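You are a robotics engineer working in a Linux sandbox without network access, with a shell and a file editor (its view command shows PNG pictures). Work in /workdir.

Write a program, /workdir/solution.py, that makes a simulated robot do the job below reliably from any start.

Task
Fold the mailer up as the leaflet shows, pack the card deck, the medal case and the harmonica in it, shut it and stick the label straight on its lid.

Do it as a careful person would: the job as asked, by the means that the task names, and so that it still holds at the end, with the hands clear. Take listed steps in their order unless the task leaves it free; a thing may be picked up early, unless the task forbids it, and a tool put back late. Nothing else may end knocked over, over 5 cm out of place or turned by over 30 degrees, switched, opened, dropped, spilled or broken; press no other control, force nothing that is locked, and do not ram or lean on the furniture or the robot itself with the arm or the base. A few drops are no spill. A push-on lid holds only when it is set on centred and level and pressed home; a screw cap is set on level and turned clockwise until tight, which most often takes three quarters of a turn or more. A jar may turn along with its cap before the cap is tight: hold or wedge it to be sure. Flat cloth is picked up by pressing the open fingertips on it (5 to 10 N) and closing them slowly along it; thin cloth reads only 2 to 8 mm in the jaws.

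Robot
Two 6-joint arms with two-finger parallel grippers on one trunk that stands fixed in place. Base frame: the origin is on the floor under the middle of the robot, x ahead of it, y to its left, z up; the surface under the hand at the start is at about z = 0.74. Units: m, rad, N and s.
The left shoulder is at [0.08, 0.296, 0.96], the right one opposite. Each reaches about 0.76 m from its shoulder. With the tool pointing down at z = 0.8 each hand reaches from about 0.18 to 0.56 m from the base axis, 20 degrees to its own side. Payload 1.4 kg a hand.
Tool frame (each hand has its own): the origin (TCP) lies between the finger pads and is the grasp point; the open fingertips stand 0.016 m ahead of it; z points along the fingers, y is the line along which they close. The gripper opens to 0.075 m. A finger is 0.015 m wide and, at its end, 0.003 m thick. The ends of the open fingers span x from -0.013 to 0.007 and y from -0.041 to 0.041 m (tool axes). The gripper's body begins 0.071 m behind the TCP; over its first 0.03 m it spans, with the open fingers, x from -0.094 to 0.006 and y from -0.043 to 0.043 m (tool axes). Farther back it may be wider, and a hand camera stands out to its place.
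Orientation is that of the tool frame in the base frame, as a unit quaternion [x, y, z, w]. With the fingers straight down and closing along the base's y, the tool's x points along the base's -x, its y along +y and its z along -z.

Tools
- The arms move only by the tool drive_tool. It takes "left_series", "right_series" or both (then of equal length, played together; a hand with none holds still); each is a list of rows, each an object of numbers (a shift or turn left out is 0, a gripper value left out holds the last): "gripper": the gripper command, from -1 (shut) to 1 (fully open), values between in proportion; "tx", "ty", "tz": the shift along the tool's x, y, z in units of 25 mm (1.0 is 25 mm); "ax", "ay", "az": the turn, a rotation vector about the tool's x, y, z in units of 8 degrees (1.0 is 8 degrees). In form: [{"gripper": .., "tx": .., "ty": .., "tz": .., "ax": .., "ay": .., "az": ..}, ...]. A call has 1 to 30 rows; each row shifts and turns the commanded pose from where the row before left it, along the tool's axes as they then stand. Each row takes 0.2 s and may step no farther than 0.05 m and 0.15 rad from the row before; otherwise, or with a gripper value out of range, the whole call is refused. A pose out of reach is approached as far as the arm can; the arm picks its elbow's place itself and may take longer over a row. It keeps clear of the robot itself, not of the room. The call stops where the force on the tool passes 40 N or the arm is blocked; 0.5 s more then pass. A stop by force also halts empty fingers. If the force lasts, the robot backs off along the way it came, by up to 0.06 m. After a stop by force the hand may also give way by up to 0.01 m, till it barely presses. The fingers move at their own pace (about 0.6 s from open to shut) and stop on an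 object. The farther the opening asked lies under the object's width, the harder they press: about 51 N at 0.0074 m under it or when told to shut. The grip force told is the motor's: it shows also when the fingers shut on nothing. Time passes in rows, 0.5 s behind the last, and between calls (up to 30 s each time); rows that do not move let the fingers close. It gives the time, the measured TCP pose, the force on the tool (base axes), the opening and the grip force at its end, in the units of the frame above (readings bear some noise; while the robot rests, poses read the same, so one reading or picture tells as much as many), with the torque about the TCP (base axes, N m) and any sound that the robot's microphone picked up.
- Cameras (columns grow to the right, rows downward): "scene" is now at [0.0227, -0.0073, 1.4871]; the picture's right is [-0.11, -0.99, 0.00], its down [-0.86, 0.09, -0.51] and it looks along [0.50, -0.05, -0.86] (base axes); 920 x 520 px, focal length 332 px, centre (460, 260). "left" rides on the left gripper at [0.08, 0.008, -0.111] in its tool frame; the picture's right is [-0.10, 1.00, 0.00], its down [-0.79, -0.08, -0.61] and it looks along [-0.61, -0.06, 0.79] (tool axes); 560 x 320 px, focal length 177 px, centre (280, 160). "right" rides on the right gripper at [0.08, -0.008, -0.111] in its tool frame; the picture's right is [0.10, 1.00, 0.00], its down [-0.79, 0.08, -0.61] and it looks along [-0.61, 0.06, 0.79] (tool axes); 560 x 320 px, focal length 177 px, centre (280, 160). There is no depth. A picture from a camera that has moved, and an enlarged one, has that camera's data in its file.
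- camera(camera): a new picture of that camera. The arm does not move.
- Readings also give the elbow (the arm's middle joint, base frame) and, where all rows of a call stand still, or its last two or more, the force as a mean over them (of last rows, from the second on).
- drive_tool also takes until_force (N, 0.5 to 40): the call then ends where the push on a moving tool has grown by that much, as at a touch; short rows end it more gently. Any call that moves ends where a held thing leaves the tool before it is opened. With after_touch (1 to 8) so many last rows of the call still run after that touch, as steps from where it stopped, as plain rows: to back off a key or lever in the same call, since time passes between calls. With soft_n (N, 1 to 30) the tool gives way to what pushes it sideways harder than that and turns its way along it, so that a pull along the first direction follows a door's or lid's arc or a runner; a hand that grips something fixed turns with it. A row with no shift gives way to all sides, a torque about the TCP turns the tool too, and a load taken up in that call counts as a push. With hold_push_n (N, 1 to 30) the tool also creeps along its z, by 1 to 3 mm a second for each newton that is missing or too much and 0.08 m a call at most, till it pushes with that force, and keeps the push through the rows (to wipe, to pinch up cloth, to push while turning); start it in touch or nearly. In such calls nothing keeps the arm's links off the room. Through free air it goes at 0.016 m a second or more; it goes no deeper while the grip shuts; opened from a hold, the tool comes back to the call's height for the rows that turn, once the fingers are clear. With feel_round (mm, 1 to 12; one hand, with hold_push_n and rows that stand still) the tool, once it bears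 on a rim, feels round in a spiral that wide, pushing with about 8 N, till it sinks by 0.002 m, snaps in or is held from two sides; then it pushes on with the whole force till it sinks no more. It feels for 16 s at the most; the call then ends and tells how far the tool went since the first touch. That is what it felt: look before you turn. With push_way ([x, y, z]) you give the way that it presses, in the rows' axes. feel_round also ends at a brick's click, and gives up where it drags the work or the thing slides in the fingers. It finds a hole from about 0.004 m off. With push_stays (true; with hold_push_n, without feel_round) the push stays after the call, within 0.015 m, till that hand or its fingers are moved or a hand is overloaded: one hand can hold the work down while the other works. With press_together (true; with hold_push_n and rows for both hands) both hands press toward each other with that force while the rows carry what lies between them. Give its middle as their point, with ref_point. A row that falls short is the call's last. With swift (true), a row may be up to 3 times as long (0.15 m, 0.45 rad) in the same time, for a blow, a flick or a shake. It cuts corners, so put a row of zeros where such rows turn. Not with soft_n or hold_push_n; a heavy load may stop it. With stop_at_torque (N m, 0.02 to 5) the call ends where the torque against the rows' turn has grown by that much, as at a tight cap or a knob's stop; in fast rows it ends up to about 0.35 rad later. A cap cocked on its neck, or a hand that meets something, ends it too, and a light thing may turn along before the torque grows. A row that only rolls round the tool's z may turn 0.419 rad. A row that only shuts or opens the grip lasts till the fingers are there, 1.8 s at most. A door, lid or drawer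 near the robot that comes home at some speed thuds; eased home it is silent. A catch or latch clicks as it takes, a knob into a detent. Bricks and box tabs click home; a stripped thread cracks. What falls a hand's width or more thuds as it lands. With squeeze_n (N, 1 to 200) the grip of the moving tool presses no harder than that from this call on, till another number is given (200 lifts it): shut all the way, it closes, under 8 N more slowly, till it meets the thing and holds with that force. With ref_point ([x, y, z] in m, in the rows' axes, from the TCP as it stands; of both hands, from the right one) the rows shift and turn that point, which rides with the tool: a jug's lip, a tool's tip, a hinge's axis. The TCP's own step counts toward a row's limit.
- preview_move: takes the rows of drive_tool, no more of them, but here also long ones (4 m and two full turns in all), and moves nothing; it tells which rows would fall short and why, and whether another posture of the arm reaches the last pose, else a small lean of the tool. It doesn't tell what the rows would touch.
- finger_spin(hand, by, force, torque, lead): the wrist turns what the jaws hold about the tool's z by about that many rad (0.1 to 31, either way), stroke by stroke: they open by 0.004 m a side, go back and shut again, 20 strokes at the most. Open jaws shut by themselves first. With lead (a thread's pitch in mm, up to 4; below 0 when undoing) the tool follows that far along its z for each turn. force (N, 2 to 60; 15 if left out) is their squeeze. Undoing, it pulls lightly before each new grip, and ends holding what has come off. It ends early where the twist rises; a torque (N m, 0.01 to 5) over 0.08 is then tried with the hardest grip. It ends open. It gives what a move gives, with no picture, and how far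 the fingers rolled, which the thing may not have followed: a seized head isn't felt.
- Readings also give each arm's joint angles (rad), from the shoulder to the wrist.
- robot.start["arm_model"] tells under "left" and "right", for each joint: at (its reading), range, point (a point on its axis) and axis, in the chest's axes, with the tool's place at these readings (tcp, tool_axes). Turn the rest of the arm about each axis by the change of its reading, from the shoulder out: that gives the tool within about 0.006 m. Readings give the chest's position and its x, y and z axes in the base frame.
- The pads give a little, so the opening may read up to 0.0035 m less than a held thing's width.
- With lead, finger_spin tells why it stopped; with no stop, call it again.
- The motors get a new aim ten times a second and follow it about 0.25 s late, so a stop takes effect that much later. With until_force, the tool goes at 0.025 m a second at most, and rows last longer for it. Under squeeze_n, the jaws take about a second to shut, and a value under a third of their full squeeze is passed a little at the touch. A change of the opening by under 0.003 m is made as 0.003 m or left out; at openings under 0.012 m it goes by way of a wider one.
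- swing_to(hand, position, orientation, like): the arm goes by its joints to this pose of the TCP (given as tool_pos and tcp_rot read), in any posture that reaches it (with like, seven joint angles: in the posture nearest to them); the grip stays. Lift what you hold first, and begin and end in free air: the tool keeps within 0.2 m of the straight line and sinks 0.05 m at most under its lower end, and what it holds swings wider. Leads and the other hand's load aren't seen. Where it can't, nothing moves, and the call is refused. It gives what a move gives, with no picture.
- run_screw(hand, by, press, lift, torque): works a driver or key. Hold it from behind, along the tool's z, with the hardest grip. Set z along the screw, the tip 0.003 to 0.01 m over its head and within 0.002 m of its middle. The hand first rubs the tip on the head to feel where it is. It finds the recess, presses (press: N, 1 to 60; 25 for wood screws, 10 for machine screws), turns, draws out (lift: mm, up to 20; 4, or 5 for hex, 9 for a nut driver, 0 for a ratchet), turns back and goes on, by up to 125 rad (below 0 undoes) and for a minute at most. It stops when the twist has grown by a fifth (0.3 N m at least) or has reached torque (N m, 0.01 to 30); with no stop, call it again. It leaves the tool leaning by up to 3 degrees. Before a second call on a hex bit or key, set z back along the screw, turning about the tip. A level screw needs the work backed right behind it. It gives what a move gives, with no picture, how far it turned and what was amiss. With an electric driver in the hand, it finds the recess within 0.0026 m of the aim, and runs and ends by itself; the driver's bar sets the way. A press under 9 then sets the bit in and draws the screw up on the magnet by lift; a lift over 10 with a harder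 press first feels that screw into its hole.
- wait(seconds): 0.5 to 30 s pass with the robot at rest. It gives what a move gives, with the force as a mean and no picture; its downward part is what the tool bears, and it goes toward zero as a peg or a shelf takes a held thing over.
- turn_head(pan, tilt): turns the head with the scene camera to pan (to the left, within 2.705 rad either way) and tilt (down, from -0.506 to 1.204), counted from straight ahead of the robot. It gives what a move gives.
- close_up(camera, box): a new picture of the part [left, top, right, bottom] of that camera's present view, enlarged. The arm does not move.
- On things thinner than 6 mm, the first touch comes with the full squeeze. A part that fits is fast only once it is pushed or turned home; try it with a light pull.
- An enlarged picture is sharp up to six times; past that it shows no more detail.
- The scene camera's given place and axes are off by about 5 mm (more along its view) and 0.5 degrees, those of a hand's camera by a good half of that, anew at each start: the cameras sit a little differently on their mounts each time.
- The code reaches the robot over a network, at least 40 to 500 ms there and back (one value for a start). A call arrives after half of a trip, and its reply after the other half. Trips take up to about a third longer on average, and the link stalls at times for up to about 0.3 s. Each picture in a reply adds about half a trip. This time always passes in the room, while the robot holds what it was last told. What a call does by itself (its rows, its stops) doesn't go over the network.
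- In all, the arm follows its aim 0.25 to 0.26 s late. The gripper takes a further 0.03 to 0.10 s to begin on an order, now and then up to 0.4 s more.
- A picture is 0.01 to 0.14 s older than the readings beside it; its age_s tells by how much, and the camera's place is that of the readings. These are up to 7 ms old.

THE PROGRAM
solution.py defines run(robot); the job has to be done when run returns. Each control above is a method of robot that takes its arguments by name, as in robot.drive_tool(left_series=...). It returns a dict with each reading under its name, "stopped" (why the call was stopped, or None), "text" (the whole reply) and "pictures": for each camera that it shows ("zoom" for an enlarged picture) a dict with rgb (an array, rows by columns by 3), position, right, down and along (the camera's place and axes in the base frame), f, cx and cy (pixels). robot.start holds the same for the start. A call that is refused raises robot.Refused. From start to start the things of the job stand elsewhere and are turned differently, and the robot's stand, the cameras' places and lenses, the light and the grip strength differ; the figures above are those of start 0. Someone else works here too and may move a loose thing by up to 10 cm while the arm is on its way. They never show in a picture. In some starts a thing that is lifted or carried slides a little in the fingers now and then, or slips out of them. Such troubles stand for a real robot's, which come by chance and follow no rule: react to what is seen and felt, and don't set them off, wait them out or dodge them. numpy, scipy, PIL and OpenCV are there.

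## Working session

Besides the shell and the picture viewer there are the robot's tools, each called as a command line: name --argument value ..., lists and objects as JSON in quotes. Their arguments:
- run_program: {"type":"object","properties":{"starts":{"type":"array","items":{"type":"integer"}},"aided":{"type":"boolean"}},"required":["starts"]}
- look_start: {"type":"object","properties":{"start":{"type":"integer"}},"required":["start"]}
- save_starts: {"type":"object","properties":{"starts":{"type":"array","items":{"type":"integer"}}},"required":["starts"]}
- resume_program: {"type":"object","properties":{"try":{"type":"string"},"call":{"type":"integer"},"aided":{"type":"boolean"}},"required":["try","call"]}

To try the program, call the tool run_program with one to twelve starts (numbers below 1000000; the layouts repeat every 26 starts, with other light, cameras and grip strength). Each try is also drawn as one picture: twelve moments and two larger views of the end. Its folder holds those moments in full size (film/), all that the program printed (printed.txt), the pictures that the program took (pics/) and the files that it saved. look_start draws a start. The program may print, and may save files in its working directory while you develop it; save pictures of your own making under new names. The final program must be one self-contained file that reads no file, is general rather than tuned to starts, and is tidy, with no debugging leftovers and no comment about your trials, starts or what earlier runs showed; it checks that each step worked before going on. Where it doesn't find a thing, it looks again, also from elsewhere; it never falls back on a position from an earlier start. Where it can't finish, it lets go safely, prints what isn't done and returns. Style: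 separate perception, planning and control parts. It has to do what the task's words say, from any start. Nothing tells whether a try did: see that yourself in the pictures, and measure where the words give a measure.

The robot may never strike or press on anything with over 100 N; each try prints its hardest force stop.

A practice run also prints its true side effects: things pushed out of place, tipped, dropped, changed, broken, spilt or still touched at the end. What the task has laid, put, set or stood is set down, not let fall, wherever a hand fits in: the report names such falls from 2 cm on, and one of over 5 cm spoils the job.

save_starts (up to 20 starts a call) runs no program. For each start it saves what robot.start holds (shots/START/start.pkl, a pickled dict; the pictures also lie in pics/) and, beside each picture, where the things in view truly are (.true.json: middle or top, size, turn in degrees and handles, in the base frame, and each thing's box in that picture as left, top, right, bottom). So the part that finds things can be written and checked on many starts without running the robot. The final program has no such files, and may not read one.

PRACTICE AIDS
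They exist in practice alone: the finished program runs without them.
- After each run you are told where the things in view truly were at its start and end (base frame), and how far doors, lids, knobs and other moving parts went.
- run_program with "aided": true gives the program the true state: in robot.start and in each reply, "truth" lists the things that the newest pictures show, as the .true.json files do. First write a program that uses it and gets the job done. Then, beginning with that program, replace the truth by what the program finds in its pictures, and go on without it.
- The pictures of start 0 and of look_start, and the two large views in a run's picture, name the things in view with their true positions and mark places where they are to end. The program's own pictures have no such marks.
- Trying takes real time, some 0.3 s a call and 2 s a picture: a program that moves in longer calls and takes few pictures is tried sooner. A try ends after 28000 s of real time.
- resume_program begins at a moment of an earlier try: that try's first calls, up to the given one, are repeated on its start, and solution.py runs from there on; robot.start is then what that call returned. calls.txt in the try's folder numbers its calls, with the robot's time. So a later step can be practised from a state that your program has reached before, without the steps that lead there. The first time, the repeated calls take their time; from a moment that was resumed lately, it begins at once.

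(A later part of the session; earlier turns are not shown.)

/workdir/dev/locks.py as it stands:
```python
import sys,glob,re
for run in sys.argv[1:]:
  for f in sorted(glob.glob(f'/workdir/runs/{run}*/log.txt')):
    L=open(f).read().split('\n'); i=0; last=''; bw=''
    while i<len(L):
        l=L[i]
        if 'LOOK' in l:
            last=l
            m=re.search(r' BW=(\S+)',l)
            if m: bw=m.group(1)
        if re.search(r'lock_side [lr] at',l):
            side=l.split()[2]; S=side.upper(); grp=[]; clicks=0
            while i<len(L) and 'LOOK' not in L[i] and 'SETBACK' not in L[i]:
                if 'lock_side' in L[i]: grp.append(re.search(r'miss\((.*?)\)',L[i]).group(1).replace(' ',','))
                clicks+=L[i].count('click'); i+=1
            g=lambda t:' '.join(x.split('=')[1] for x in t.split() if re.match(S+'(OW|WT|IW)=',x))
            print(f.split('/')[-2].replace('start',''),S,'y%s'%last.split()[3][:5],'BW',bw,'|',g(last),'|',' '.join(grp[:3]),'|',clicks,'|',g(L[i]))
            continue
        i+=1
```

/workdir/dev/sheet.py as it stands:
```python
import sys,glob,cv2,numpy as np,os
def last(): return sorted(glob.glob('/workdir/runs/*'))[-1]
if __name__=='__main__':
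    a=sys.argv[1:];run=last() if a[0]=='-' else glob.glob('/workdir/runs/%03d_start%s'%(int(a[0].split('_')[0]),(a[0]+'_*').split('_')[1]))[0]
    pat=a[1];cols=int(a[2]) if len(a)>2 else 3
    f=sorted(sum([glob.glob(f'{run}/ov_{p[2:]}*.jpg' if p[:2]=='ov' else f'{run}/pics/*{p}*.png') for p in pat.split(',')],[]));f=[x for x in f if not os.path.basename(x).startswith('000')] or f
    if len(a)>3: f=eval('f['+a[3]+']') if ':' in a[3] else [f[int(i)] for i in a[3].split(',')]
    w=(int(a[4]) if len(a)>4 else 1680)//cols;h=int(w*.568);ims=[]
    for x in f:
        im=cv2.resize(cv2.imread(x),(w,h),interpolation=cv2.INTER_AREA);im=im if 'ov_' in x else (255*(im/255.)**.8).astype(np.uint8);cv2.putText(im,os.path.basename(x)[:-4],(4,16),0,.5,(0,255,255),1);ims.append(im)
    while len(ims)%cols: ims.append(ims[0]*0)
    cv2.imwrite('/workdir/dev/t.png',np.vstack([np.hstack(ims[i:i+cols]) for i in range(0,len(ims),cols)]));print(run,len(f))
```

```bash
cd /workdir; cp old/solution_098.py solution.py; grep -E "SETBACK|GAVE|FAILED|REFUSED|NOWAY" runs/099_*/log.txt | cut -c6-250; python3 dev/locks.py 099 | cut -c1-130
```

```text
099_start117/log.txt:  SETBACK 65 a move was stopped: stopped in row 20 (right hand): the force on the tool passed its limit at 40 N (the readings are from after the stop); the commanded pose is now the measured one < drag_along send halt
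099_start122/log.txt:  SETBACK 91 a move was stopped: stopped in row 24 (right hand): the force on the tool passed its limit at 40 N (the readings are from after the stop); the commanded pose is now the measured one < drag_along send halt
099_start124/log.txt:  SETBACK 460 a move was stopped: stopped in row 5 (right hand): the held thing left the tool; the commanded pose is now the measured one < send halt
099_107 R y-0.00 BW 79(81) | 49 50 18(24) | 2,1,-4 1,-0,-2 2,1,-4 | 2 | 90(90) 85(95) 85(85)
099_107 L y0.002 BW 86 | 49 47 9(8) | -2,-3,-4 -1,-3,-4 -0,-0,-1 | 2 | 89(90) 93(95) 93(85)
099_109 R y-0.00 BW 82(80) | 48 51 11(24) | 3,-2,-6 2,-3,-5 3,-1,-3 | 2 | 89(90) 86(95) 85(86)
099_109 L y-0.00 BW 88 | 49 48 10(10) | -1,-3,-5 -2,-4,-6 -1,0,-1 | 2 | 87(90) 88(95) 88(85)
099_110 R y0.043 BW 80(81) | 49 46 19(27) | 1,0,-3 0,-2,-1 2,-1,-5 | 2 | 89(90) 86(95) 86(85)
099_110 L y-0.01 BW 87 | 49 46 11(10) | -3,-1,-5 -2,-3,-6 -2,-0,-1 | 2 | 91(90) 93(95) 94(85)
099_113 R y0.016 BW 80(81) | 49 49 18(24) | 2,0,-2 1,-2,-2 2,-0,-4 | 2 | 90(90) 80(95) 80(85)
099_113 L y0.002 BW 87 | 50 46 9(8) | -3,-2,-4 -2,-3,-6 -1,1,-1 | 2 | 89(90) 87(95) 88(85)
099_115 R y-0.00 BW 79(81) | 48 50 17(26) | 2,-0,-4 1,-2,-2 2,-1,-3 | 2 | 90(90) 85(95) 86(85)
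099_115 L y0.002 BW 87 | 49 49 9(10) | -3,-3,-5 -1,-3,-6 -1,0,-2 | 2 | 89(90) 87(95) 86(85)
099_116 R y0.014 BW 80(81) | 49 49 19(26) | 2,1,-3 1,-1,-2 1,1,-3 | 2 | 88(90) 86(95) 88(85)
099_116 L y0.001 BW 86 | 50 47 14(12) | -2,-3,-3 -1,-4,-4 -1,-0,-3 | 2 | 89(90) 93(95) 93(85)
099_117 R y0.045 BW 79(81) | 48 49 18(24) | 2,-1,-4 2,-2,-2 2,-1,-4 | 2 | 89(90) 84(95) 86(85)
099_117 L y0.004 BW 87 | 50 45 11(9) | -3,-2,-5 -2,-3,-6 -0,0,-1 | 2 | 90(90) 85(95) 87(85)
099_118 R y-0.00 BW 80(81) | 49 50 18(23) | 2,-0,-3 2,-1,-1 2,-0,-4 | 2 | 89(90) 76(95) 75(85)
099_118 R y-0.00 BW 80(81) | 89(90) 76(95) 75(85) | 0,1,0 0,1,2 0,1,-1 | 0 | 90(90) 81(95) 80(85)
099_118 L y0.000 BW 87 | 50 45 13(8) | -3,-2,-4 -2,-3,-5 -1,2,-1 | 2 | 89(90) 88(95) 87(85)
099_119 R y0.029 BW 82(81) | 49 48 13(20) | 3,-0,-4 2,-3,-3 2,-0,-3 | 2 | 89(90) 85(95) 86(85)
099_119 L y0.001 BW 88 | 50 43 12(6) | -3,-1,-4 -2,-3,-6 -1,-0,-2 | 2 | 90(90) 84(95) 86(85)
099_122 R y-0.00 BW 80(80) | 49 50 15(25) | 3,-1,-4 2,-2,-3 2,-1,-4 | 2 | 89(90) 87(95) 87(85)
099_122 L y0.001 BW 87 | 49 46 10(10) | -2,-2,-4 -2,-2,-6 -1,2,-2 | 2 | 89(90) 86(95) 86(85)
099_124 R y-0.00 BW 82(81) | 48 50 18(28) | 2,-2,-2 1,-2,-1 2,-2,-4 | 2 | 90(90) 86(95) 86(85)
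099_124 L y0.002 BW 87 | 48 45 13(12) | -2,-1,-4 -2,-2,-5 -1,0,-2 | 2 | 89(90) 86(95) 87(85)
099_126 R y0.013 BW 80(81) | 48 47 15(25) | 3,-1,-3 2,-2,-3 2,-2,-4 | 2 | 91(90) 85(95) 85(85)
099_126 L y0.001 BW 87 | 48 46 10 | -5,-2,-5 -4,-4,-6 -2,0,-4 | 2 | 89(90) 88(95) 88(85)
```

```bash
cd /workdir; sed -n '/== 8/,/== 10/p' runs/099_start119/log.txt | cut -c1-175 | grep -vE "plan_pokes|let_go" | head -70; cat src/g3_items.py
```

```text
== 8 pack the items
  LOOK 346 0.421 0.001 -90.4 e+5,+2,-0.4 w0.01 FW=90 BW=87 LLW=4(-1) LWT=86(95) RFE=86(90) RWT=85(94)
   349 pinch l at(-55 -60 60) miss(0 0 1) F(0 0 -0) w3
   350 slide_box l at(-60 -56 60) miss(2 3 1) F(1 1 -1) w3
  LOOK 353 0.418 -0.000 -94.9 e+7,+3,+0.1 w0.03 TF=4(0) LBE=84(90) LWT=87(95) LIW=89(85)
  plan_transfer  card deck left m12 to (0.43 -0.00)
  plan_transfer  card deck left m12 to (0.43 -0.00)
  find_item  card deck (0.29 0.42) 116 s0.83
   358 pick_up l at(-414 -164 11) miss(1 1 1) F(0 -0 0) w75
   359 grip l at(-413 -165 10) miss(0 2 2) F(0 -0 0) w56
   360 set_down l at(-414 -166 39) miss(1 1 1) F(1 0 3) w56
   363 set_down l at(-2 6 22) miss(2 4 3) F(0 1 -0) w56
   364 set_down l at(-1 7 14) miss(1 3 1) F(0 0 -3) w56
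   365 set_down l at(-2 9 113) miss(2 1 1) F(-0 -1 1) w68
  move_item 353 card deck 
  LOOK 369 0.418 -0.000 -94.7 e+7,+3,+0.3 w0.02 LID=1 LWT=88(95) RFE=86(90) RWT=86(94)
  plan_transfer  medal case left m14 to (0.43 -0.00)
  plan_transfer  medal case left m14 to (0.43 -0.00)
  find_item  medal case (0.53 0.36) 6 s0.81
   373 pick_up l at(-369 86 12) miss(2 -0 -0) F(-0 1 -2) w75
   374 grip l at(-368 85 11) miss(0 1 1) F(0 -0 -0) w50
   375 set_down l at(-368 81 36) miss(-0 4 4) F(0 -2 4) w50
   379 set_down l at(-2 6 39) miss(2 4 3) F(0 1 -1) w50
   380 set_down l at(-1 7 29) miss(1 3 2) F(-0 -0 -1) w50
   381 set_down l at(-1 9 114) miss(1 1 1) F(-0 -1 2) w62
  move_item 369 medal case 
  LOOK 385 0.417 -0.001 -94.7 e+6,+2,+0.3 w0.02 LID=1 LWT=88(95) RFE=86(90) RWT=86(94)
  plan_transfer  harmonica right m10 to (0.43 -0.00)
  plan_transfer  harmonica right m10 to (0.43 -0.00)
  find_item  harmonica (0.25 -0.35) 91 s0.89
   389 pick_up r at(363 -143 8) miss(-0 1 1) F(0 -0 0) w75
   390 grip r at(363 -144 6) miss(-0 2 2) F(0 -0 1) w27
   391 set_down r at(364 -143 36) miss(-1 -1 1) F(0 -0 2) w27
   395 set_down r at(1 8 57) miss(-1 1 2) F(-0 0 -1) w27
   396 set_down r at(-0 7 46) miss(0 3 3) F(0 0 -2) w27
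   397 set_down r at(1 10 113) miss(-1 -0 2) F(-0 -1 2) w39
  move_item 385 harmonica 
  LOOK 399 0.418 -0.000 -94.7 e+7,+3,+0.3 w0.02 LID=1 LWT=88(95) RFE=86(90) RWT=86(94)
CHECKPOINT 9 399 pics 89 t 1030 cpu 63
== 9 shut the lid
   404 pinch l at(-131 62 146) miss(-1 -0 0) F(0 -0 0) w2
   404 pinch r at(132 59 144) miss(0 1 2) F(-0 -0 -0) w2
   405 bend_wings l at(-131 62 145) miss(-1 0 1) F(0 -0 -3) w2
   405 bend_wings r at(133 59 143) miss(-2 1 3) F(-1 0 -4) w2
   407 bend_wings l at(-117 28 145) miss(0 1 2) F(-0 -0 -3) w2
   409 bend_wings r at(118 28 144) miss(-1 1 3) F(1 -1 -2) w2
  LOOK 414 0.421 -0.001 -94.4 e+7,+2,+0.6 w0.02 LID=1 LLW=50(48) LWT=88(94) LIW=90(85) RFE=86(90) RLW=49(49) RWT=86(94)
   417 pinch l at(-57 -60 60) miss(2 1 0) F(1 0 -1) w3
   418 bend_tuck l at(-57 -61 58) miss(2 2 2) F(0 -0 -10) w3
   421 pinch r at(55 58 233) miss(0 1 2) F(-1 0 -1) w2
   422 bend_tuck r at(56 73 175) miss(-1 0 2) F(0 -1 -2) w2
   424 bend_tuck r at(56 35 210) miss(-1 -1 4) F(2 -5 1) w2
  LOOK 430 0.420 -0.001 -94.2 e+7,+2,-0.2 w0.01 LID=-8(-9) TF=66(65) LBE=84(90) LWT=88(94) LIW=90(85)
   436 lower_lid l at(-68 -11 170) miss(2 -2 -0) F(2 -0 -2) w51
   436 lower_lid r at(67 -11 168) miss(-1 -2 2) F(-2 -1 -2) w52
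   437 lower_lid l at(-68 -58 105) miss(2 1 3) F(3 0 -1) w40
   437 lower_lid r at(69 -58 104) miss(-3 1 5) F(-3 0 -1) w41
   439 lower_lid l at(-111 -29 178) miss(0 -0 0) F(-0 -0 0) w49
   439 lower_lid r at(111 -30 178) miss(-0 1 0) F(1 -1 -0) w50
  LOOK 442 0.425 -0.001 -94.5 e+7,+2,+0.5 w0.04 LID=40 TF=70(66) LLW=89(88) LWT=88(94) LIW=90(86) RFE=84(90) RLW=87(88) RWT=85(94)
   445 hold_corner l at(-99 -51 70) miss(3 1 5) F(1 -0 -9) w0
   449 tuck_in r at(10 -23 90) miss(-10 1 11) F(-0 -1 -3) w70
   450 tuck_in l at(-137 -50 94) miss(1 0 2) F(0 0 0) w0
   451 press_lid r at(10 -25 69) miss(-10 -0 3) F(-2 0 -9) w70
   453 release r at(33 -26 102) miss(-1 0 1) F(0 -1 2) w70
   456 draw_out r at(86 -27 185) miss(-0 1 1) F(1 -1 3) w75
  LOOK 459 0.426 -0.002 -94.0 e+7,+2,-0.0 w0.03 LID=90 TF=86 LWT=88(94) RFE=84(90) RWT=85(94)
CHECKPOINT 10 459 pics 98 t 1206 cpu 71
== 10 stick the label on


# ======================================================================
# The job: moving the items and laying the blank ready
# ======================================================================

def holding(pose, opening):
    return Waypoint(pose[:3, :3], place(pose, PAD), PAD, opening)


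def holds(hand, item):
    return abs(hand.opening - item.size[1]) < 0.007


def draw_item(bench, name):
    """Drag an item that cannot be grasped to where it can, with a fingertip on its top."""
    item = bench.room.blocks[name]
    side = "left" if item.centre[1] > 0 else "right"
    shift = plan_drawing(bench.room, name)
    spot = place(item.pose, [0.015 * np.sign(shift @ item.pose[:3, 0]), 0, item.size[2] / 2])
    touches = [Touch(spot + shift * share, -EZ, -4 * EZ + 2 * unit(shift) * (share > 0), bench.mailer) for share in np.linspace(0, 1, 6)]
    del bench.room.blocks[name]
    path, _ = plan_pokes(bench.room, side, touches, 3)
    bench.room.blocks[name] = item
    if path is None:
        raise Setback(f"the {name} is out of reach")
    bench.press(side, path[0])
    bench.control.move(side, *path, pace=0.01)
    bench.release(side)
    find_things(bench, [name])


def pick_up(bench, name, places, costs, lift, skip):
    """Take an item, in a way that suits one of some places for it; gives the hand, the grasp and the place."""
    room, control, sought = bench.room, bench.control, False
    for _ in range(6):
        side, grasp, goal, margin = plan_transfer(room, name, places, costs, lift, skip)
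        if margin < 0.001:
            draw_item(bench, name)
            continue
        item, hand = room.blocks[name], bench.hands[side]
        bench.park(OTHER[side])
        bench.travel(side, holding(item.pose @ grasp, WIDE_OPEN).but(0.04 * EZ))
        if not sight_thing(bench, name, bench.eyes.from_hand(side), item.centre, (0.11, 0.11)) and not sought:
            find_things(bench, [name])
            sought = True
            continue
        seen, sought = room.blocks[name], False
        if np.linalg.norm(seen.centre - item.centre) > 0.015 or abs(seen.yaw - item.yaw) > 12:
            continue
        down = holding(seen.pose @ grasp, WIDE_OPEN)
        control.move(side, down.but(0.025 * EZ), down)
        control.grip(side, 12)
        if holds(hand, item):
            return side, grasp, goal
        bench.let_go(side, opening=WIDE_OPEN)
    raise Setback(f"the {name} cannot be picked up")


def set_down(bench, side, item, grasp, goal, lift):
    hand, control, down = bench.hands[side], bench.control, holding(goal @ grasp, 0)
    control.move(side, hand.here().but(0.03 * EZ, opening=0))
    bench.travel(side, down.but(lift * EZ), 0.012)
    control.move(side, down.but(0.01 * EZ), pace=0.012)
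    control.move(side, down, down.but(force=-2 * EZ), pace=0.005)
    if not holds(hand, item):
        raise Setback("an item has slipped")
    hand.arm.load, control.settings, loose = NO_LOAD, {"squeeze_n": 200}, down.but(opening=item.size[1] + 0.012)
    control.move(side, *[loose.but(force=-EZ)] * 3, loose.but(lift * EZ), pace=0.012)


def move_item(bench, name, places, costs, lift=0.035, skip=()):
    """Carry an item to the best of some places and set it down there; if that fails, put it back."""
    side, grasp, goal = pick_up(bench, name, places, costs, lift, skip)
    hand, item = bench.hands[side], bench.room.blocks.pop(name)
    x, y = item.size[:2] / 2 - 0.01
    hand.arm.load = capsule_spheres([(5, *place(inverse(grasp), [[-x, v, 0], [x, v, 0]]), 0.012) for v in (-y, y)])
    try:
        set_down(bench, side, item, grasp, goal, lift)
    except Setback:
        bench.lost, goal = name, item.pose
        if holds(hand, item):
            set_down(bench, side, item, grasp, goal, 0.035)
        else:
            goal = level(*hand.pose[:2, 3], item.yaw, item.centre[2])
        raise
    finally:
        bench.room.blocks[name] = Block(goal[:3, 3], yaw_of(goal), item.size)


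def clear_ground(bench):
    """Choose where the mailer is to be folded, and move the items that lie in its way."""
    room = bench.room
    find_things(bench, ["label", *ITEMS])
    bench.stations, covered = plan_stations(room)
    swept = [place(stage.pose, spots_on(PANELS, 0.01)) for stage in plan_slide(room, bench.mailer, bench.stations["walls"])]
    ground = Ground(np.concatenate([covered, *swept]))
    for name in ITEMS:
        if ground.gap(room.blocks[name].pose, room.blocks[name].size) < 0.02:
            move_item(bench, name, *parking_places(room, name, ground), skip=bench.mailer.lying())


def drag_along(bench, tracks, force=8):
    """Press two fingertips on the card and lead them along their tracks."""
    paths = {}
    for side, track in tracks.items():
        pulls = 0.55 * force * unit(np.diff(track, axis=0, prepend=track[:1]))
        paths[side] = [Waypoint(poking(bench.hands[side].arm, spot), spot, TIP, 0, pull - force * EZ)
                       for spot, pull in zip(track, pulls)]
    for side in SIDES:
        bench.park(side)
    for side, path in paths.items():
        bench.travel(side, path[0].slack(0.025 * EZ))
    bench.control.follow(**{side: [path[0].slack(), path[0]] for side, path in paths.items()})
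    bench.control.follow(0.012, **paths)
    bench.control.follow(**{side: [path[-1].but(force=-force * EZ), path[-1].slack(), path[-1].slack(0.04 * EZ)]
                            for side, path in paths.items()})


def lay_blank(bench):
    """Drag the flat blank to where its long walls are folded."""
    goal = bench.stations["walls"]
    for _ in range(14):
        measure_blank(bench, find_blank(look_out(bench, LOOKOUTS[0]))[0])
        if is_near(bench.mailer, goal):
            return
        tracks = plan_drag(bench.room, plan_slide(bench.room, bench.mailer, goal))
        if tracks is None:
            break
        drag_along(bench, tracks)
    raise Setback("the blank cannot be dragged into place")
```

```bash
cd /workdir; for s in 117 122; do sed -n '/== 4/,/== 5/p' runs/099_start$s/log.txt | cut -c1-150 | grep -B6 -A6 "STOP"; done; grep -n "def drag_along" -A25 src/g2_survey.py; grep -n "def plan_drag" -A50 src/e5_layout.py
```

```text
== 4 lay the blank ready
  measure_blank 54 0.411 0.130 -143.7
  plan_drag  12/23 span 0.37 to (0.37 0.06 -90.76)
    62 drag_along l at(-224 13 -2) miss(-1 2 2) F(1 -0 -7) w0
    62 drag_along r at(136 103 1) miss(-1 2 -1) F(-1 0 -10) w0
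   TEXT 63 stopped in row 20 (right hand): the force on the tool passed its limit at 40 N (the readings are from after the stop); the commanded pose i
   STOP 63 stopped in row 20 (right hand): the force on the tool passed its limit at 40 N (the readings are from after the stop); the commanded pose i
  SETBACK 65 a move was stopped: stopped in row 20 (right hand): the force on the tool passed its limit at 40 N (the readings are from after the stop)
    66 let_go l at(-145 -97 8) miss(0 -0 -0) F(0 -0 0) w15
    67 let_go l at(-131 -107 54) miss(0 -0 1) F(0 -0 0) w15
    68 let_go r at(99 186 -0) miss(-0 1 0) F(0 0 1) w15
    69 let_go r at(117 184 45) miss(-0 -0 1) F(0 -0 1) w15
  measure_blank 74 0.381 0.103 -116.6
== 4 lay the blank ready
  measure_blank 80 0.310 -0.037 -93.1
  plan_drag  12/15 span 0.28 to (0.39 0.00 -52.16)
    88 drag_along l at(-135 194 -0) miss(-0 1 0) F(0 -0 -8) w0
    88 drag_along r at(135 103 1) miss(-0 2 -1) F(-0 1 -10) w0
   TEXT 89 stopped in row 24 (right hand): the force on the tool passed its limit at 40 N (the readings are from after the stop); the commanded pose i
   STOP 89 stopped in row 24 (right hand): the force on the tool passed its limit at 40 N (the readings are from after the stop); the commanded pose i
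  SETBACK 91 a move was stopped: stopped in row 24 (right hand): the force on the tool passed its limit at 40 N (the readings are from after the stop)
    92 let_go l at(-250 151 1) miss(-1 -0 0) F(-0 0 -0) w15
    93 let_go l at(-255 132 47) miss(0 -1 0) F(-0 -1 1) w15
    94 let_go r at(13 228 -1) miss(-1 -1 -0) F(-0 -0 1) w15
    95 let_go r at(23 210 44) miss(-2 0 2) F(-0 -0 0) w15
  measure_blank 100 0.363 -0.007 -67.4
215:def plan_drag(room, stages):
216-    """Tracks for two fingertips, far apart on the flat card, that drag it through as many stages as they can."""
217-    lying = stages[0].lying()
218-    spots = spots_on(lying, 0.045, 0.014)
219-    tracks = place(np.array([stage.pose for stage in stages]), spots).swapaxes(0, 1)
220-    lasts, postures = {}, {}
221-    for side, hand in room.hands.items():
222-        axes = poking(hand.arm, tracks)
223-        poses = frame(axes, tracks - axes @ TIP)
224-        postures[side] = hand.arm.reach(poses.reshape(-1, 4, 4))[0].reshape(len(spots), -1, 6)
225-        free = (tool_margin(room, side, poses, 0, ["mailer"]) > 0.015) & (room.table.outside(tracks) < -0.015)
226-        lasts[side] = np.cumprod(free, axis=1).sum(1) - 1
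227-    last = np.minimum(lasts["left"][:, None], lasts["right"])
228-    span = np.linalg.norm(spots[:, None] - spots, axis=-1)
229-    merit = np.where(last > 0, last / (len(stages) - 1) * np.clip((span - 0.1) / 0.2, 0, 1) ** 2 + 0.1 * span, 0)
230-    for i, j in zip(*np.unravel_index(np.argsort(-merit, axis=None)[:np.sum(merit > 0)], merit.shape)):
231-        gaps = (room.gaps("left", postures["left"][i, k], 0, skip=["mailer"], other=(postures["right"][j, k], 0))["arm"]
232-                for k in some(range(last[i, j] + 1), 4))
233-        if all(min(pair) > 0.03 for pair in gaps):
234-            return {"left": tracks[i, :last[i, j] + 1], "right": tracks[j, :last[i, j] + 1]}
235-    return None
236-
237-
238-class Ground:
239-    """A map of how far each spot of the table is from some points."""
240-
241-    STEP, CORNER = 0.005, np.array([-0.2, -1.0])
242-
243-    def __init__(self, points):
244-        free = np.ones((300, 400), np.uint8)
245-        free[self.cells(points)] = 0
246-        self.map = cv2.distanceTransform(free, cv2.DIST_L2, 5) * self.STEP
247-
248-    def cells(self, points):
249-        return tuple(np.moveaxis(np.clip((points[..., :2] - self.CORNER) / self.STEP, 0, [299, 399]).astype(int), -1, 0))
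250-
251-    def gap(self, poses, size):
252-        """How far an item of this size at these poses is from the points."""
253-        body = np.array([(x, y, 0) for x in np.linspace(-0.5, 0.5, 5) for y in (-0.5, 0, 0.5)]) * size
254-        return self.map[self.cells(place(poses, body))].min(-1)
255-
256-
257-def ground_under(mailer):
258-    return Ground(np.concatenate([place(T, spots_on([name], 0.005)) for name, T in mailer.frames().items()]))
259-
260-
261-STEEP = 36
262-
263-
264-def grasps_of(item, tilts=(-30, -15, 0, 12, 24, STEEP, 48)):
265-    """Tool poses, in an item's frame, that take it across its width; a steep tilt is what fits into the box."""
```

```bash
cd /workdir; python3 dev/sheet.py 99_119 ov385,ov399,ov414,ov430,ov442,ov459 2 : 1400; grep -n "def pack" -A32 src/g5_lid.py; grep -n "def packing_places" -A22 src/*.py
```

```text
/workdir/runs/099_start119 11
17:def pack(bench):
18-    place_box(bench)
19-    room = bench.room
20-    for name in [name for name in ITEMS if name not in bench.packed]:
21-        if not lies_in(bench.mailer, room.blocks[name]):
22-            below = sum(ITEMS[other][2] for other in bench.packed)
23-            way = (*packing_places(bench.mailer, room.blocks[name], below), 0.1 - below, ["base"])
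24-            if plan_transfer(room, name, *way)[3] < 0.002:
25-                move_item(bench, name, *parking_places(room, name, ground_under(bench.mailer)))
26-            move_item(bench, name, *way)
27-        bench.packed.append(name)
28-        del room.blocks[name]
29-        bench.stand_back()
30-        bench.look({"lid": (bench.mailer.angles["lid"], 6)}, slid=0.008)
31-
32-
33-def bend_wings(bench):
34-    """Each hand holds a wing, and they bend them in by turns."""
35-    paths = {side: wing_crank(bench.mailer, side) for side in SIDES}
36-    bench.pinch(0.024, **{side: path[0] for side, path in paths.items()})
37-    bench.control.follow(0.012, **{side: path[:1] for side, path in paths.items()})
38-    for side, path in paths.items():
39-        bench.control.move(side, *path, *path[-1:4:-1], pace=0.012)
40-    bench.room.mailer = bench.mailer.folded(dict.fromkeys(WINGS, 52))
41-    bench.let_go(*SIDES, opening=0.024)
42-    bench.look({**dict.fromkeys(WINGS, (52, 12)), "lid": (bench.mailer.angles["lid"], 6)}, SIDES)
43-
44-
45-def bend_tuck(bench):
46-    mailer, path = bench.mailer, tuck_crank(bench.mailer)
47-    bench.pinch(left=wall_pinch(mailer, "left"))
48-    bench.control.move("left", wall_pinch(mailer, "left", 10))
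49-    bench.pinch(0.024, right=path[0])
src/e5_layout.py:298:def packing_places(mailer, item, below):
src/e5_layout.py-299-    """Poses for an item on a stack in the box, well back, where wings and tuck pass it; and what speaks against each."""
src/e5_layout.py-300-    yaw, roll = (v.ravel() for v in np.meshgrid(np.arange(0, 360, 15), np.array([0, -1, 1]) * np.degrees(0.007 / item.size[1])))
src/e5_layout.py-301-    height = CARD / 2 + below + item.size[2] / 2 + item.size[1] / 2 * np.abs(np.sin(np.radians(roll)))
src/e5_layout.py-302-    poses = mailer.pose @ frame(turned(EZ, yaw) @ turned(EX, roll), height[:, None] * EZ + 0.01 * EY)
src/e5_layout.py-303-    reach = item.size[0] / 2 * np.abs(np.sin(np.radians(yaw))) + item.size[1] / 2 * np.abs(np.cos(np.radians(yaw)))
src/e5_layout.py-304-    return poses, 0.0002 * np.abs(roll) + np.maximum(reach - 0.035, 0) * np.interp(below, [0.017, 0.034], [0.1, 0.6])
src/e5_layout.py-305-
src/e5_layout.py-306-
src/e5_layout.py-307-def parking_places(room, name, ground, poses=None):
src/e5_layout.py-308-    """The best poses on free ground for an item, from which it can be packed, and what speaks against each."""
src/e5_layout.py-309-    item = room.blocks[name]
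src/e5_layout.py-310-    if poses is None:
src/e5_layout.py-311-        x, y, turn = (v.ravel() for v in np.meshgrid(np.arange(0.24, 0.67, 0.02), np.arange(-0.62, 0.63, 0.02), (-40, 0, 40, 180)))
src/e5_layout.py-312-        poses = level(x, y, np.degrees(np.arctan2(y - 0.3 * np.sign(y), x - 0.08)) + turn, item.centre[2])
src/e5_layout.py-313-    jaws = place(poses, np.array([(u, v, 0) for u in (-0.05, 0, 0.05) for v in (-0.045, 0.045)]))
src/e5_layout.py-314-    others = np.min([block.distance(jaws).min(1) for other, block in room.blocks.items() if other != name], axis=0)
src/e5_layout.py-315-    lack = np.maximum(0.035 - ground.gap(poses, item.size), 0) + np.maximum(0.025 - others, 0)
src/e5_layout.py-316-    lack += np.maximum(room.table.outside(jaws).max(1) + 0.025, 0)
src/e5_layout.py-317-    costs = lack + 0.02 * np.linalg.norm(poses[:, :2, 3] - item.centre[:2], axis=1) + 0.05 * np.maximum(poses[:, 0, 3] - 0.55, 0)
src/e5_layout.py-318-    best = np.argsort(costs)[:400]
src/e5_layout.py-319-    poses, steep = poses[best], grasps_of(item, [STEEP])
src/e5_layout.py-320-    margins = [tool_margin(room, side, poses[:, None] @ steep, WIDE_OPEN, [name, *room.mailer.lying()]) for side in SIDES]
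```

View /workdir/dev/t.png

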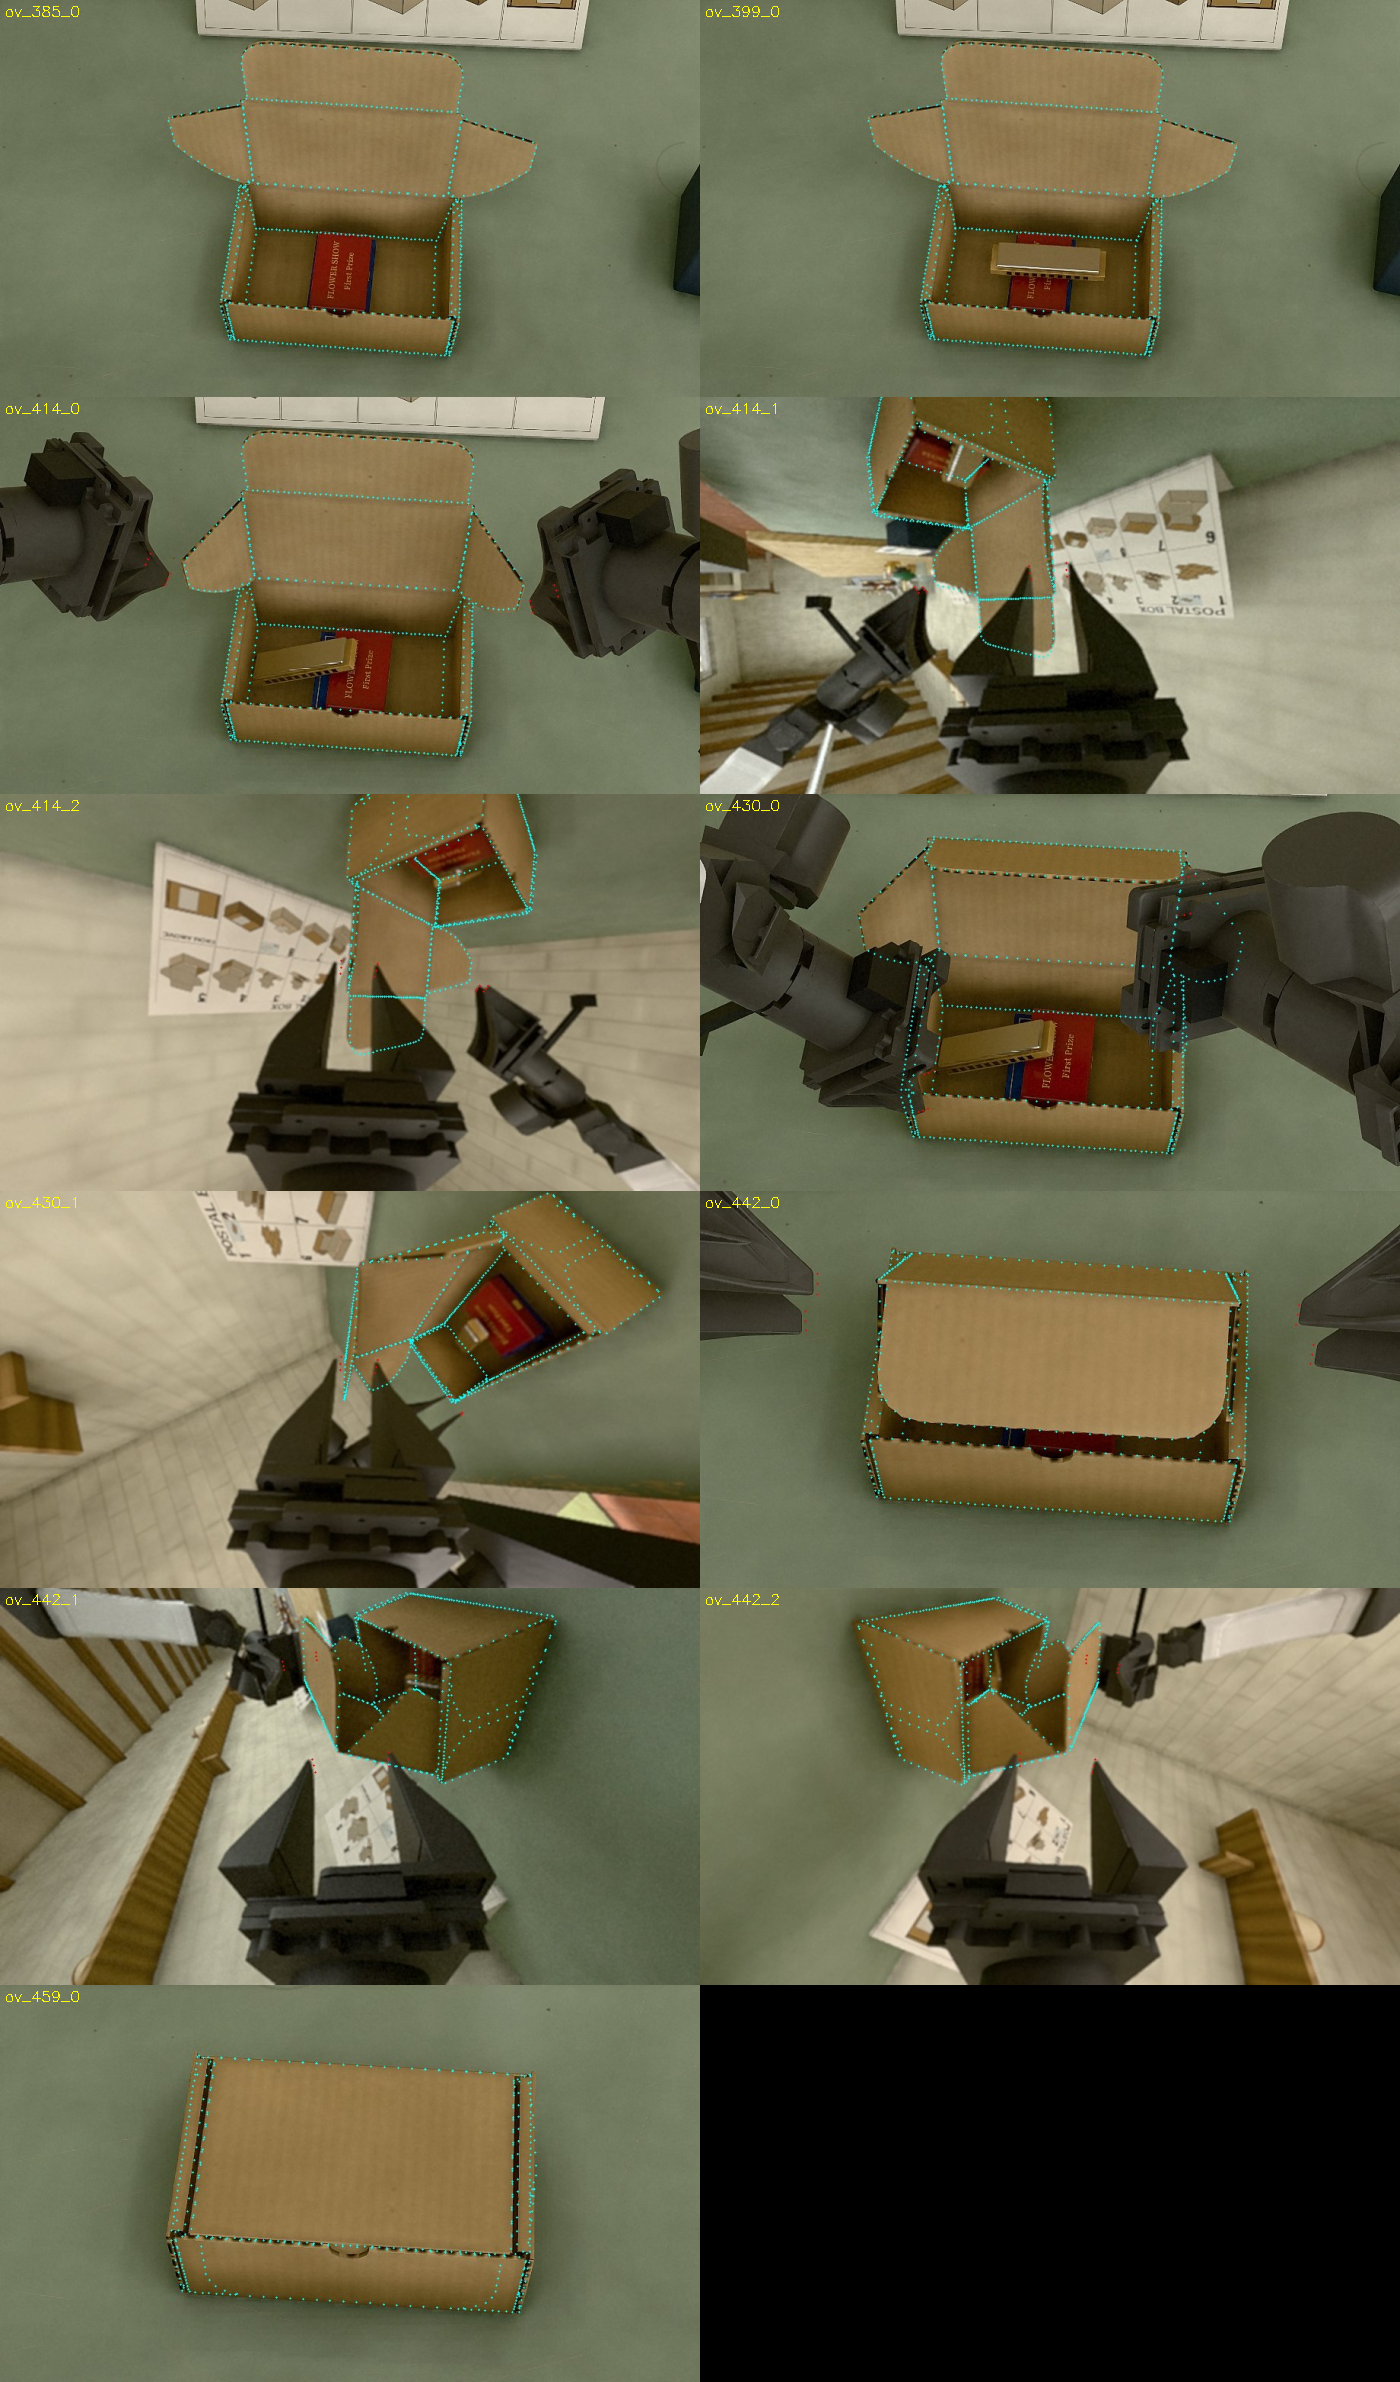

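```bash
cd /workdir; ls; cmp solution.py old/solution_098.py && echo same; wc -l solution.py; cat src/*.py | diff - solution.py
```

```text
dev
exp
old
pics
runs
shots
solution.py
src
start0
same
3018 solution.py
1511c1511
< LABEL_ON_LID = frame(origin=(0.02, 0.003, 0.0735))
---
> LABEL_ON_LID = frame(origin=(0.02, 0, 0.0735))
```

```bash
cd /workdir; cat src/g5_lid.py; cat src/h_run.py
```

```text
# ======================================================================
# The job: packing and shutting the box
# ======================================================================

def place_box(bench):
    """Bring the open box to where it is packed and shut."""
    for _ in range(3):
        if is_near(bench.mailer, bench.stations["lid"], 0.012, 3):
            return
        bench.let_go(slide_box(bench, box_grips(SIDES), bench.stations["lid"])[0])
        bench.look(slid=0.008)
    raise Setback("the box cannot be moved into place")


def pack(bench):
    place_box(bench)
    room = bench.room
    for name in [name for name in ITEMS if name not in bench.packed]:
        if not lies_in(bench.mailer, room.blocks[name]):
            below = sum(ITEMS[other][2] for other in bench.packed)
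            way = (*packing_places(bench.mailer, room.blocks[name], below), 0.1 - below, ["base"])
            if plan_transfer(room, name, *way)[3] < 0.002:
                move_item(bench, name, *parking_places(room, name, ground_under(bench.mailer)))
            move_item(bench, name, *way)
        bench.packed.append(name)
        del room.blocks[name]
        bench.stand_back()
        bench.look({"lid": (bench.mailer.angles["lid"], 6)}, slid=0.008)


def bend_wings(bench):
    """Each hand holds a wing, and they bend them in by turns."""
    paths = {side: wing_crank(bench.mailer, side) for side in SIDES}
    bench.pinch(0.024, **{side: path[0] for side, path in paths.items()})
    bench.control.follow(0.012, **{side: path[:1] for side, path in paths.items()})
    for side, path in paths.items():
        bench.control.move(side, *path, *path[-1:4:-1], pace=0.012)
    bench.room.mailer = bench.mailer.folded(dict.fromkeys(WINGS, 52))
    bench.let_go(*SIDES, opening=0.024)
    bench.look({**dict.fromkeys(WINGS, (52, 12)), "lid": (bench.mailer.angles["lid"], 6)}, SIDES)


def bend_tuck(bench):
    mailer, path = bench.mailer, tuck_crank(bench.mailer)
    bench.pinch(left=wall_pinch(mailer, "left"))
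    bench.control.move("left", wall_pinch(mailer, "left", 10))
    bench.pinch(0.024, right=path[0])
    bench.control.move("right", *path, pace=0.012)
    bench.control.wait(10)
    bench.room.mailer = mailer.folded({"tuck flap": 62, "lid": -5})
    bench.control.move("right", tuck_crank(bench.mailer)[0], pace=0.012)
    bench.let_go("right", opening=0.024)
    bench.let_go("left")
    bench.look({"tuck flap": (65, 12), "lid": (-8, 8)}, ["right"])


def lower_lid(bench):
    """Take the lid down till its wings are caught between the side walls."""
    control, paths = bench.control, {side: lid_carry(bench.mailer, side) for side in SIDES}
    for side, path in paths.items():
        bench.travel(side, path[0].drawn_back(0.035))
    control.follow(**{side: path[:9] for side, path in paths.items()})
    if max(np.linalg.norm(hand.miss()) for hand in bench.hands.values()) > 0.013:
        control.follow(**{side: [path[5].slack(), path[0], path[0].drawn_back(0.035)] for side, path in paths.items()})
        raise Setback("the lid does not come down")
    control.follow(**{side: path[9:] for side, path in paths.items()})
    control.wait(12)
    control.follow(**{side: [path[-2].slack(), *(path[-4].slack(out * bench.mailer.way(SIGN[side], 0, 0.5)) for out in (0, 0.012, 0.05))]
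                      for side, path in paths.items()})
    bench.look({**dict.fromkeys(WINGS, (85, 14)), "tuck flap": (66, 8), "lid": (35, 12)}, SIDES, 0.006)


def hold_corner(bench):
    """Press the box down by a corner; gives the way by which the hand is to leave."""
    hold = corner_hold(bench.mailer)
    away = hold.slack(0.02 * EZ - 0.04 * bench.mailer.way(1, 0, 0))
    bench.travel("left", away)
    bench.control.move("left", hold.slack(0.008 * EZ), hold.slack(), hold)
    return hold.slack(), away


def press_lid(bench, pressing):
    """Press the lid down; tells whether it both feels and looks shut."""
    bench.control.move("right", *pressing, pace=0.006)
    bench.control.wait(3)
    down = bench.hands["right"].miss()[2] > -0.002
    bench.release("right")
    bench.stand_back()
    bench.look({"lid": (80, 15), "tuck flap": (80, 20)}, slid=0.008)
    return down and bench.mailer.angles["lid"] > 85 and bench.mailer.angles["tuck flap"] > 78


def tuck_in(bench):
    leading, pressing = tucking(bench.mailer)
    leaving = hold_corner(bench)
    bench.travel("right", leading[0].but(0.015 * EZ))
    bench.control.move("right", *leading, *pressing[:2], pace=0.006)
    bench.control.move("left", *leaving)
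    return press_lid(bench, pressing[2:])


def press_lid_again(bench):
    pressing = tucking(bench.mailer)[1]
    bench.travel("right", pressing[0].slack(0.015 * EZ))
    return press_lid(bench, pressing)


def raise_lid(bench):
    path, front = lid_raising(bench.mailer), bench.mailer.way(0, -1, 0)
    leaving = hold_corner(bench)
    go_under(bench, "right", path, front)
    back_off(bench, "right", path, front, 0.5)
    bench.control.move("left", *leaving)
    bench.stand_back()
    bench.look({"lid": (38, 12), "tuck flap": (58, 12), **dict.fromkeys(WINGS, (85, 10))}, slid=0.008)


def shut_lid(bench):
    """Do whatever the lid, its wings and its tuck need next, till the lid is home."""
    presses = 0
    for _ in range(12):
        lid, tuck = bench.mailer.angles["lid"], bench.mailer.angles["tuck flap"]
        wings = min(bench.mailer.angles[wing] for wing in WINGS)
        if lid < 20 and not is_near(bench.mailer, bench.stations["lid"], 0.025, 7):
            place_box(bench)
        elif lid > 55 and lid + tuck > 155 and presses < 2:
            presses += 1
            if press_lid_again(bench):
                return
        elif lid > 50:
            presses = 0
            raise_lid(bench)
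        elif wings < 35:
            bend_wings(bench)
        elif tuck < 40:
            bend_tuck(bench)
        elif wings < 75 or lid < 20:
            lower_lid(bench)
        elif tuck_in(bench):
            return
    raise Setback("the lid does not shut")


# ======================================================================
# The job: its steps
# ======================================================================

def side_creases(side):
    return ["front wall", "back wall"] + [side + part for part in (" front ear", " back ear", *ROLL)]


# Each step goes on from whatever state the mailer is in; the creases are those that it may leave changed.
STEPS = (("find the mailer", find_mailer, None),
         ("calibrate the left arm", lambda bench: calibrate(bench, "left"), None),
         ("calibrate the right arm", lambda bench: calibrate(bench, "right"), None),
         ("make room for the mailer", clear_ground, None),
         ("lay the blank ready", lay_blank, None),
         ("fold the long walls", fold_long_walls, ["base", "front wall", "back wall", "lid"]),
         ("fold the right side", lambda bench: fold_side(bench, "right"), side_creases("right")),
         ("fold the left side", lambda bench: fold_side(bench, "left"), side_creases("left")),
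         ("pack the items", pack, ["lid"]),
         ("shut the lid", shut_lid, ["lid", "tuck flap", *WINGS]),
         ("stick the label on", stick_label, ["lid"]),
         ("press the label down", press_label, ["lid"]),
         ("have the label straight", check_label, ["lid"]))
TRIES = 7


def recover(bench, creases):
    """After a setback: take the hands away and see anew how the mailer and a lost item lie."""
    bench.stand_back()
    if creases:
        find_mailer_again(bench, creases)
    if bench.lost:
        lost, bench.lost = bench.lost, None
        with suppress(Setback):
            find_things(bench, [lost])


def carry_out(bench, name, step, creases):
    """Try a step till it works; gives what stood in its way the last time, or None."""
    trouble = None
    for _ in range(TRIES):
        try:
            if trouble:
                recover(bench, creases)
            step(bench)
            return None
        except (Setback, bench.robot.Refused) as setback:
            trouble = str(setback)
            print(f"Setback in the step '{name}': {trouble}.")
    return trouble


def run(robot):
    bench = Bench(robot)
    for number, (name, step, creases) in enumerate(STEPS):
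        trouble = carry_out(bench, name, step, creases)
        if trouble:
            bench.stand_back()
            print(f"Stopped, as {trouble}. Not done: " + "; ".join(name for name, _, _ in STEPS[number:]) + ".")
            return
    print("The mailer is folded, packed, shut and labelled.")
```

```bash
cd /workdir; ls runs | tail -14; sed -n 392,420p runs/099_start119/calls.txt | cut -c1-260; cat dev/sheet.py | head -40
```

```text
098_start125
098_start129
099_start107
099_start109
099_start110
099_start113
099_start115
099_start116
099_start117
099_start118
099_start119
099_start122
099_start124
099_start126
392 1014.7 s drive_tool
393 1018.4 s drive_tool
394 1019.2 s swing_to
395 1020.9 s drive_tool
396 1022.5 s drive_tool
397 1025.0 s drive_tool
398 1029.8 s drive_tool
399 1030.0 s close_up
400 1034.9 s drive_tool
401 1035.8 s swing_to
402 1040.5 s drive_tool
403 1041.3 s swing_to
404 1044.2 s drive_tool
405 1045.5 s drive_tool
406 1052.2 s drive_tool
407 1054.0 s drive_tool
408 1060.7 s drive_tool
409 1062.5 s drive_tool
410 1064.4 s drive_tool
411 1066.2 s drive_tool
412 1066.3 s close_up
413 1066.6 s camera
414 1066.8 s camera
415 1070.7 s drive_tool
416 1071.6 s swing_to
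417 1074.5 s drive_tool
418 1076.3 s drive_tool
419 1080.1 s drive_tool
420 1080.9 s swing_to
import sys,glob,cv2,numpy as np,os
def last(): return sorted(glob.glob('/workdir/runs/*'))[-1]
if __name__=='__main__':
    a=sys.argv[1:];run=last() if a[0]=='-' else glob.glob('/workdir/runs/%03d_start%s'%(int(a[0].split('_')[0]),(a[0]+'_*').split('_')[1]))[0]
    pat=a[1];cols=int(a[2]) if len(a)>2 else 3
    f=sorted(sum([glob.glob(f'{run}/ov_{p[2:]}*.jpg' if p[:2]=='ov' else f'{run}/pics/*{p}*.png') for p in pat.split(',')],[]));f=[x for x in f if not os.path.basename(x).startswith('000')] or f
    if len(a)>3: f=eval('f['+a[3]+']') if ':' in a[3] else [f[int(i)] for i in a[3].split(',')]
    w=(int(a[4]) if len(a)>4 else 1680)//cols;h=int(w*.568);ims=[]
    for x in f:
        im=cv2.resize(cv2.imread(x),(w,h),interpolation=cv2.INTER_AREA);im=im if 'ov_' in x else (255*(im/255.)**.8).astype(np.uint8);cv2.putText(im,os.path.basename(x)[:-4],(4,16),0,.5,(0,255,255),1);ims.append(im)
    while len(ims)%cols: ims.append(ims[0]*0)
    cv2.imwrite('/workdir/dev/t.png',np.vstack([np.hstack(ims[i:i+cols]) for i in range(0,len(ims),cols)]));print(run,len(f))
```

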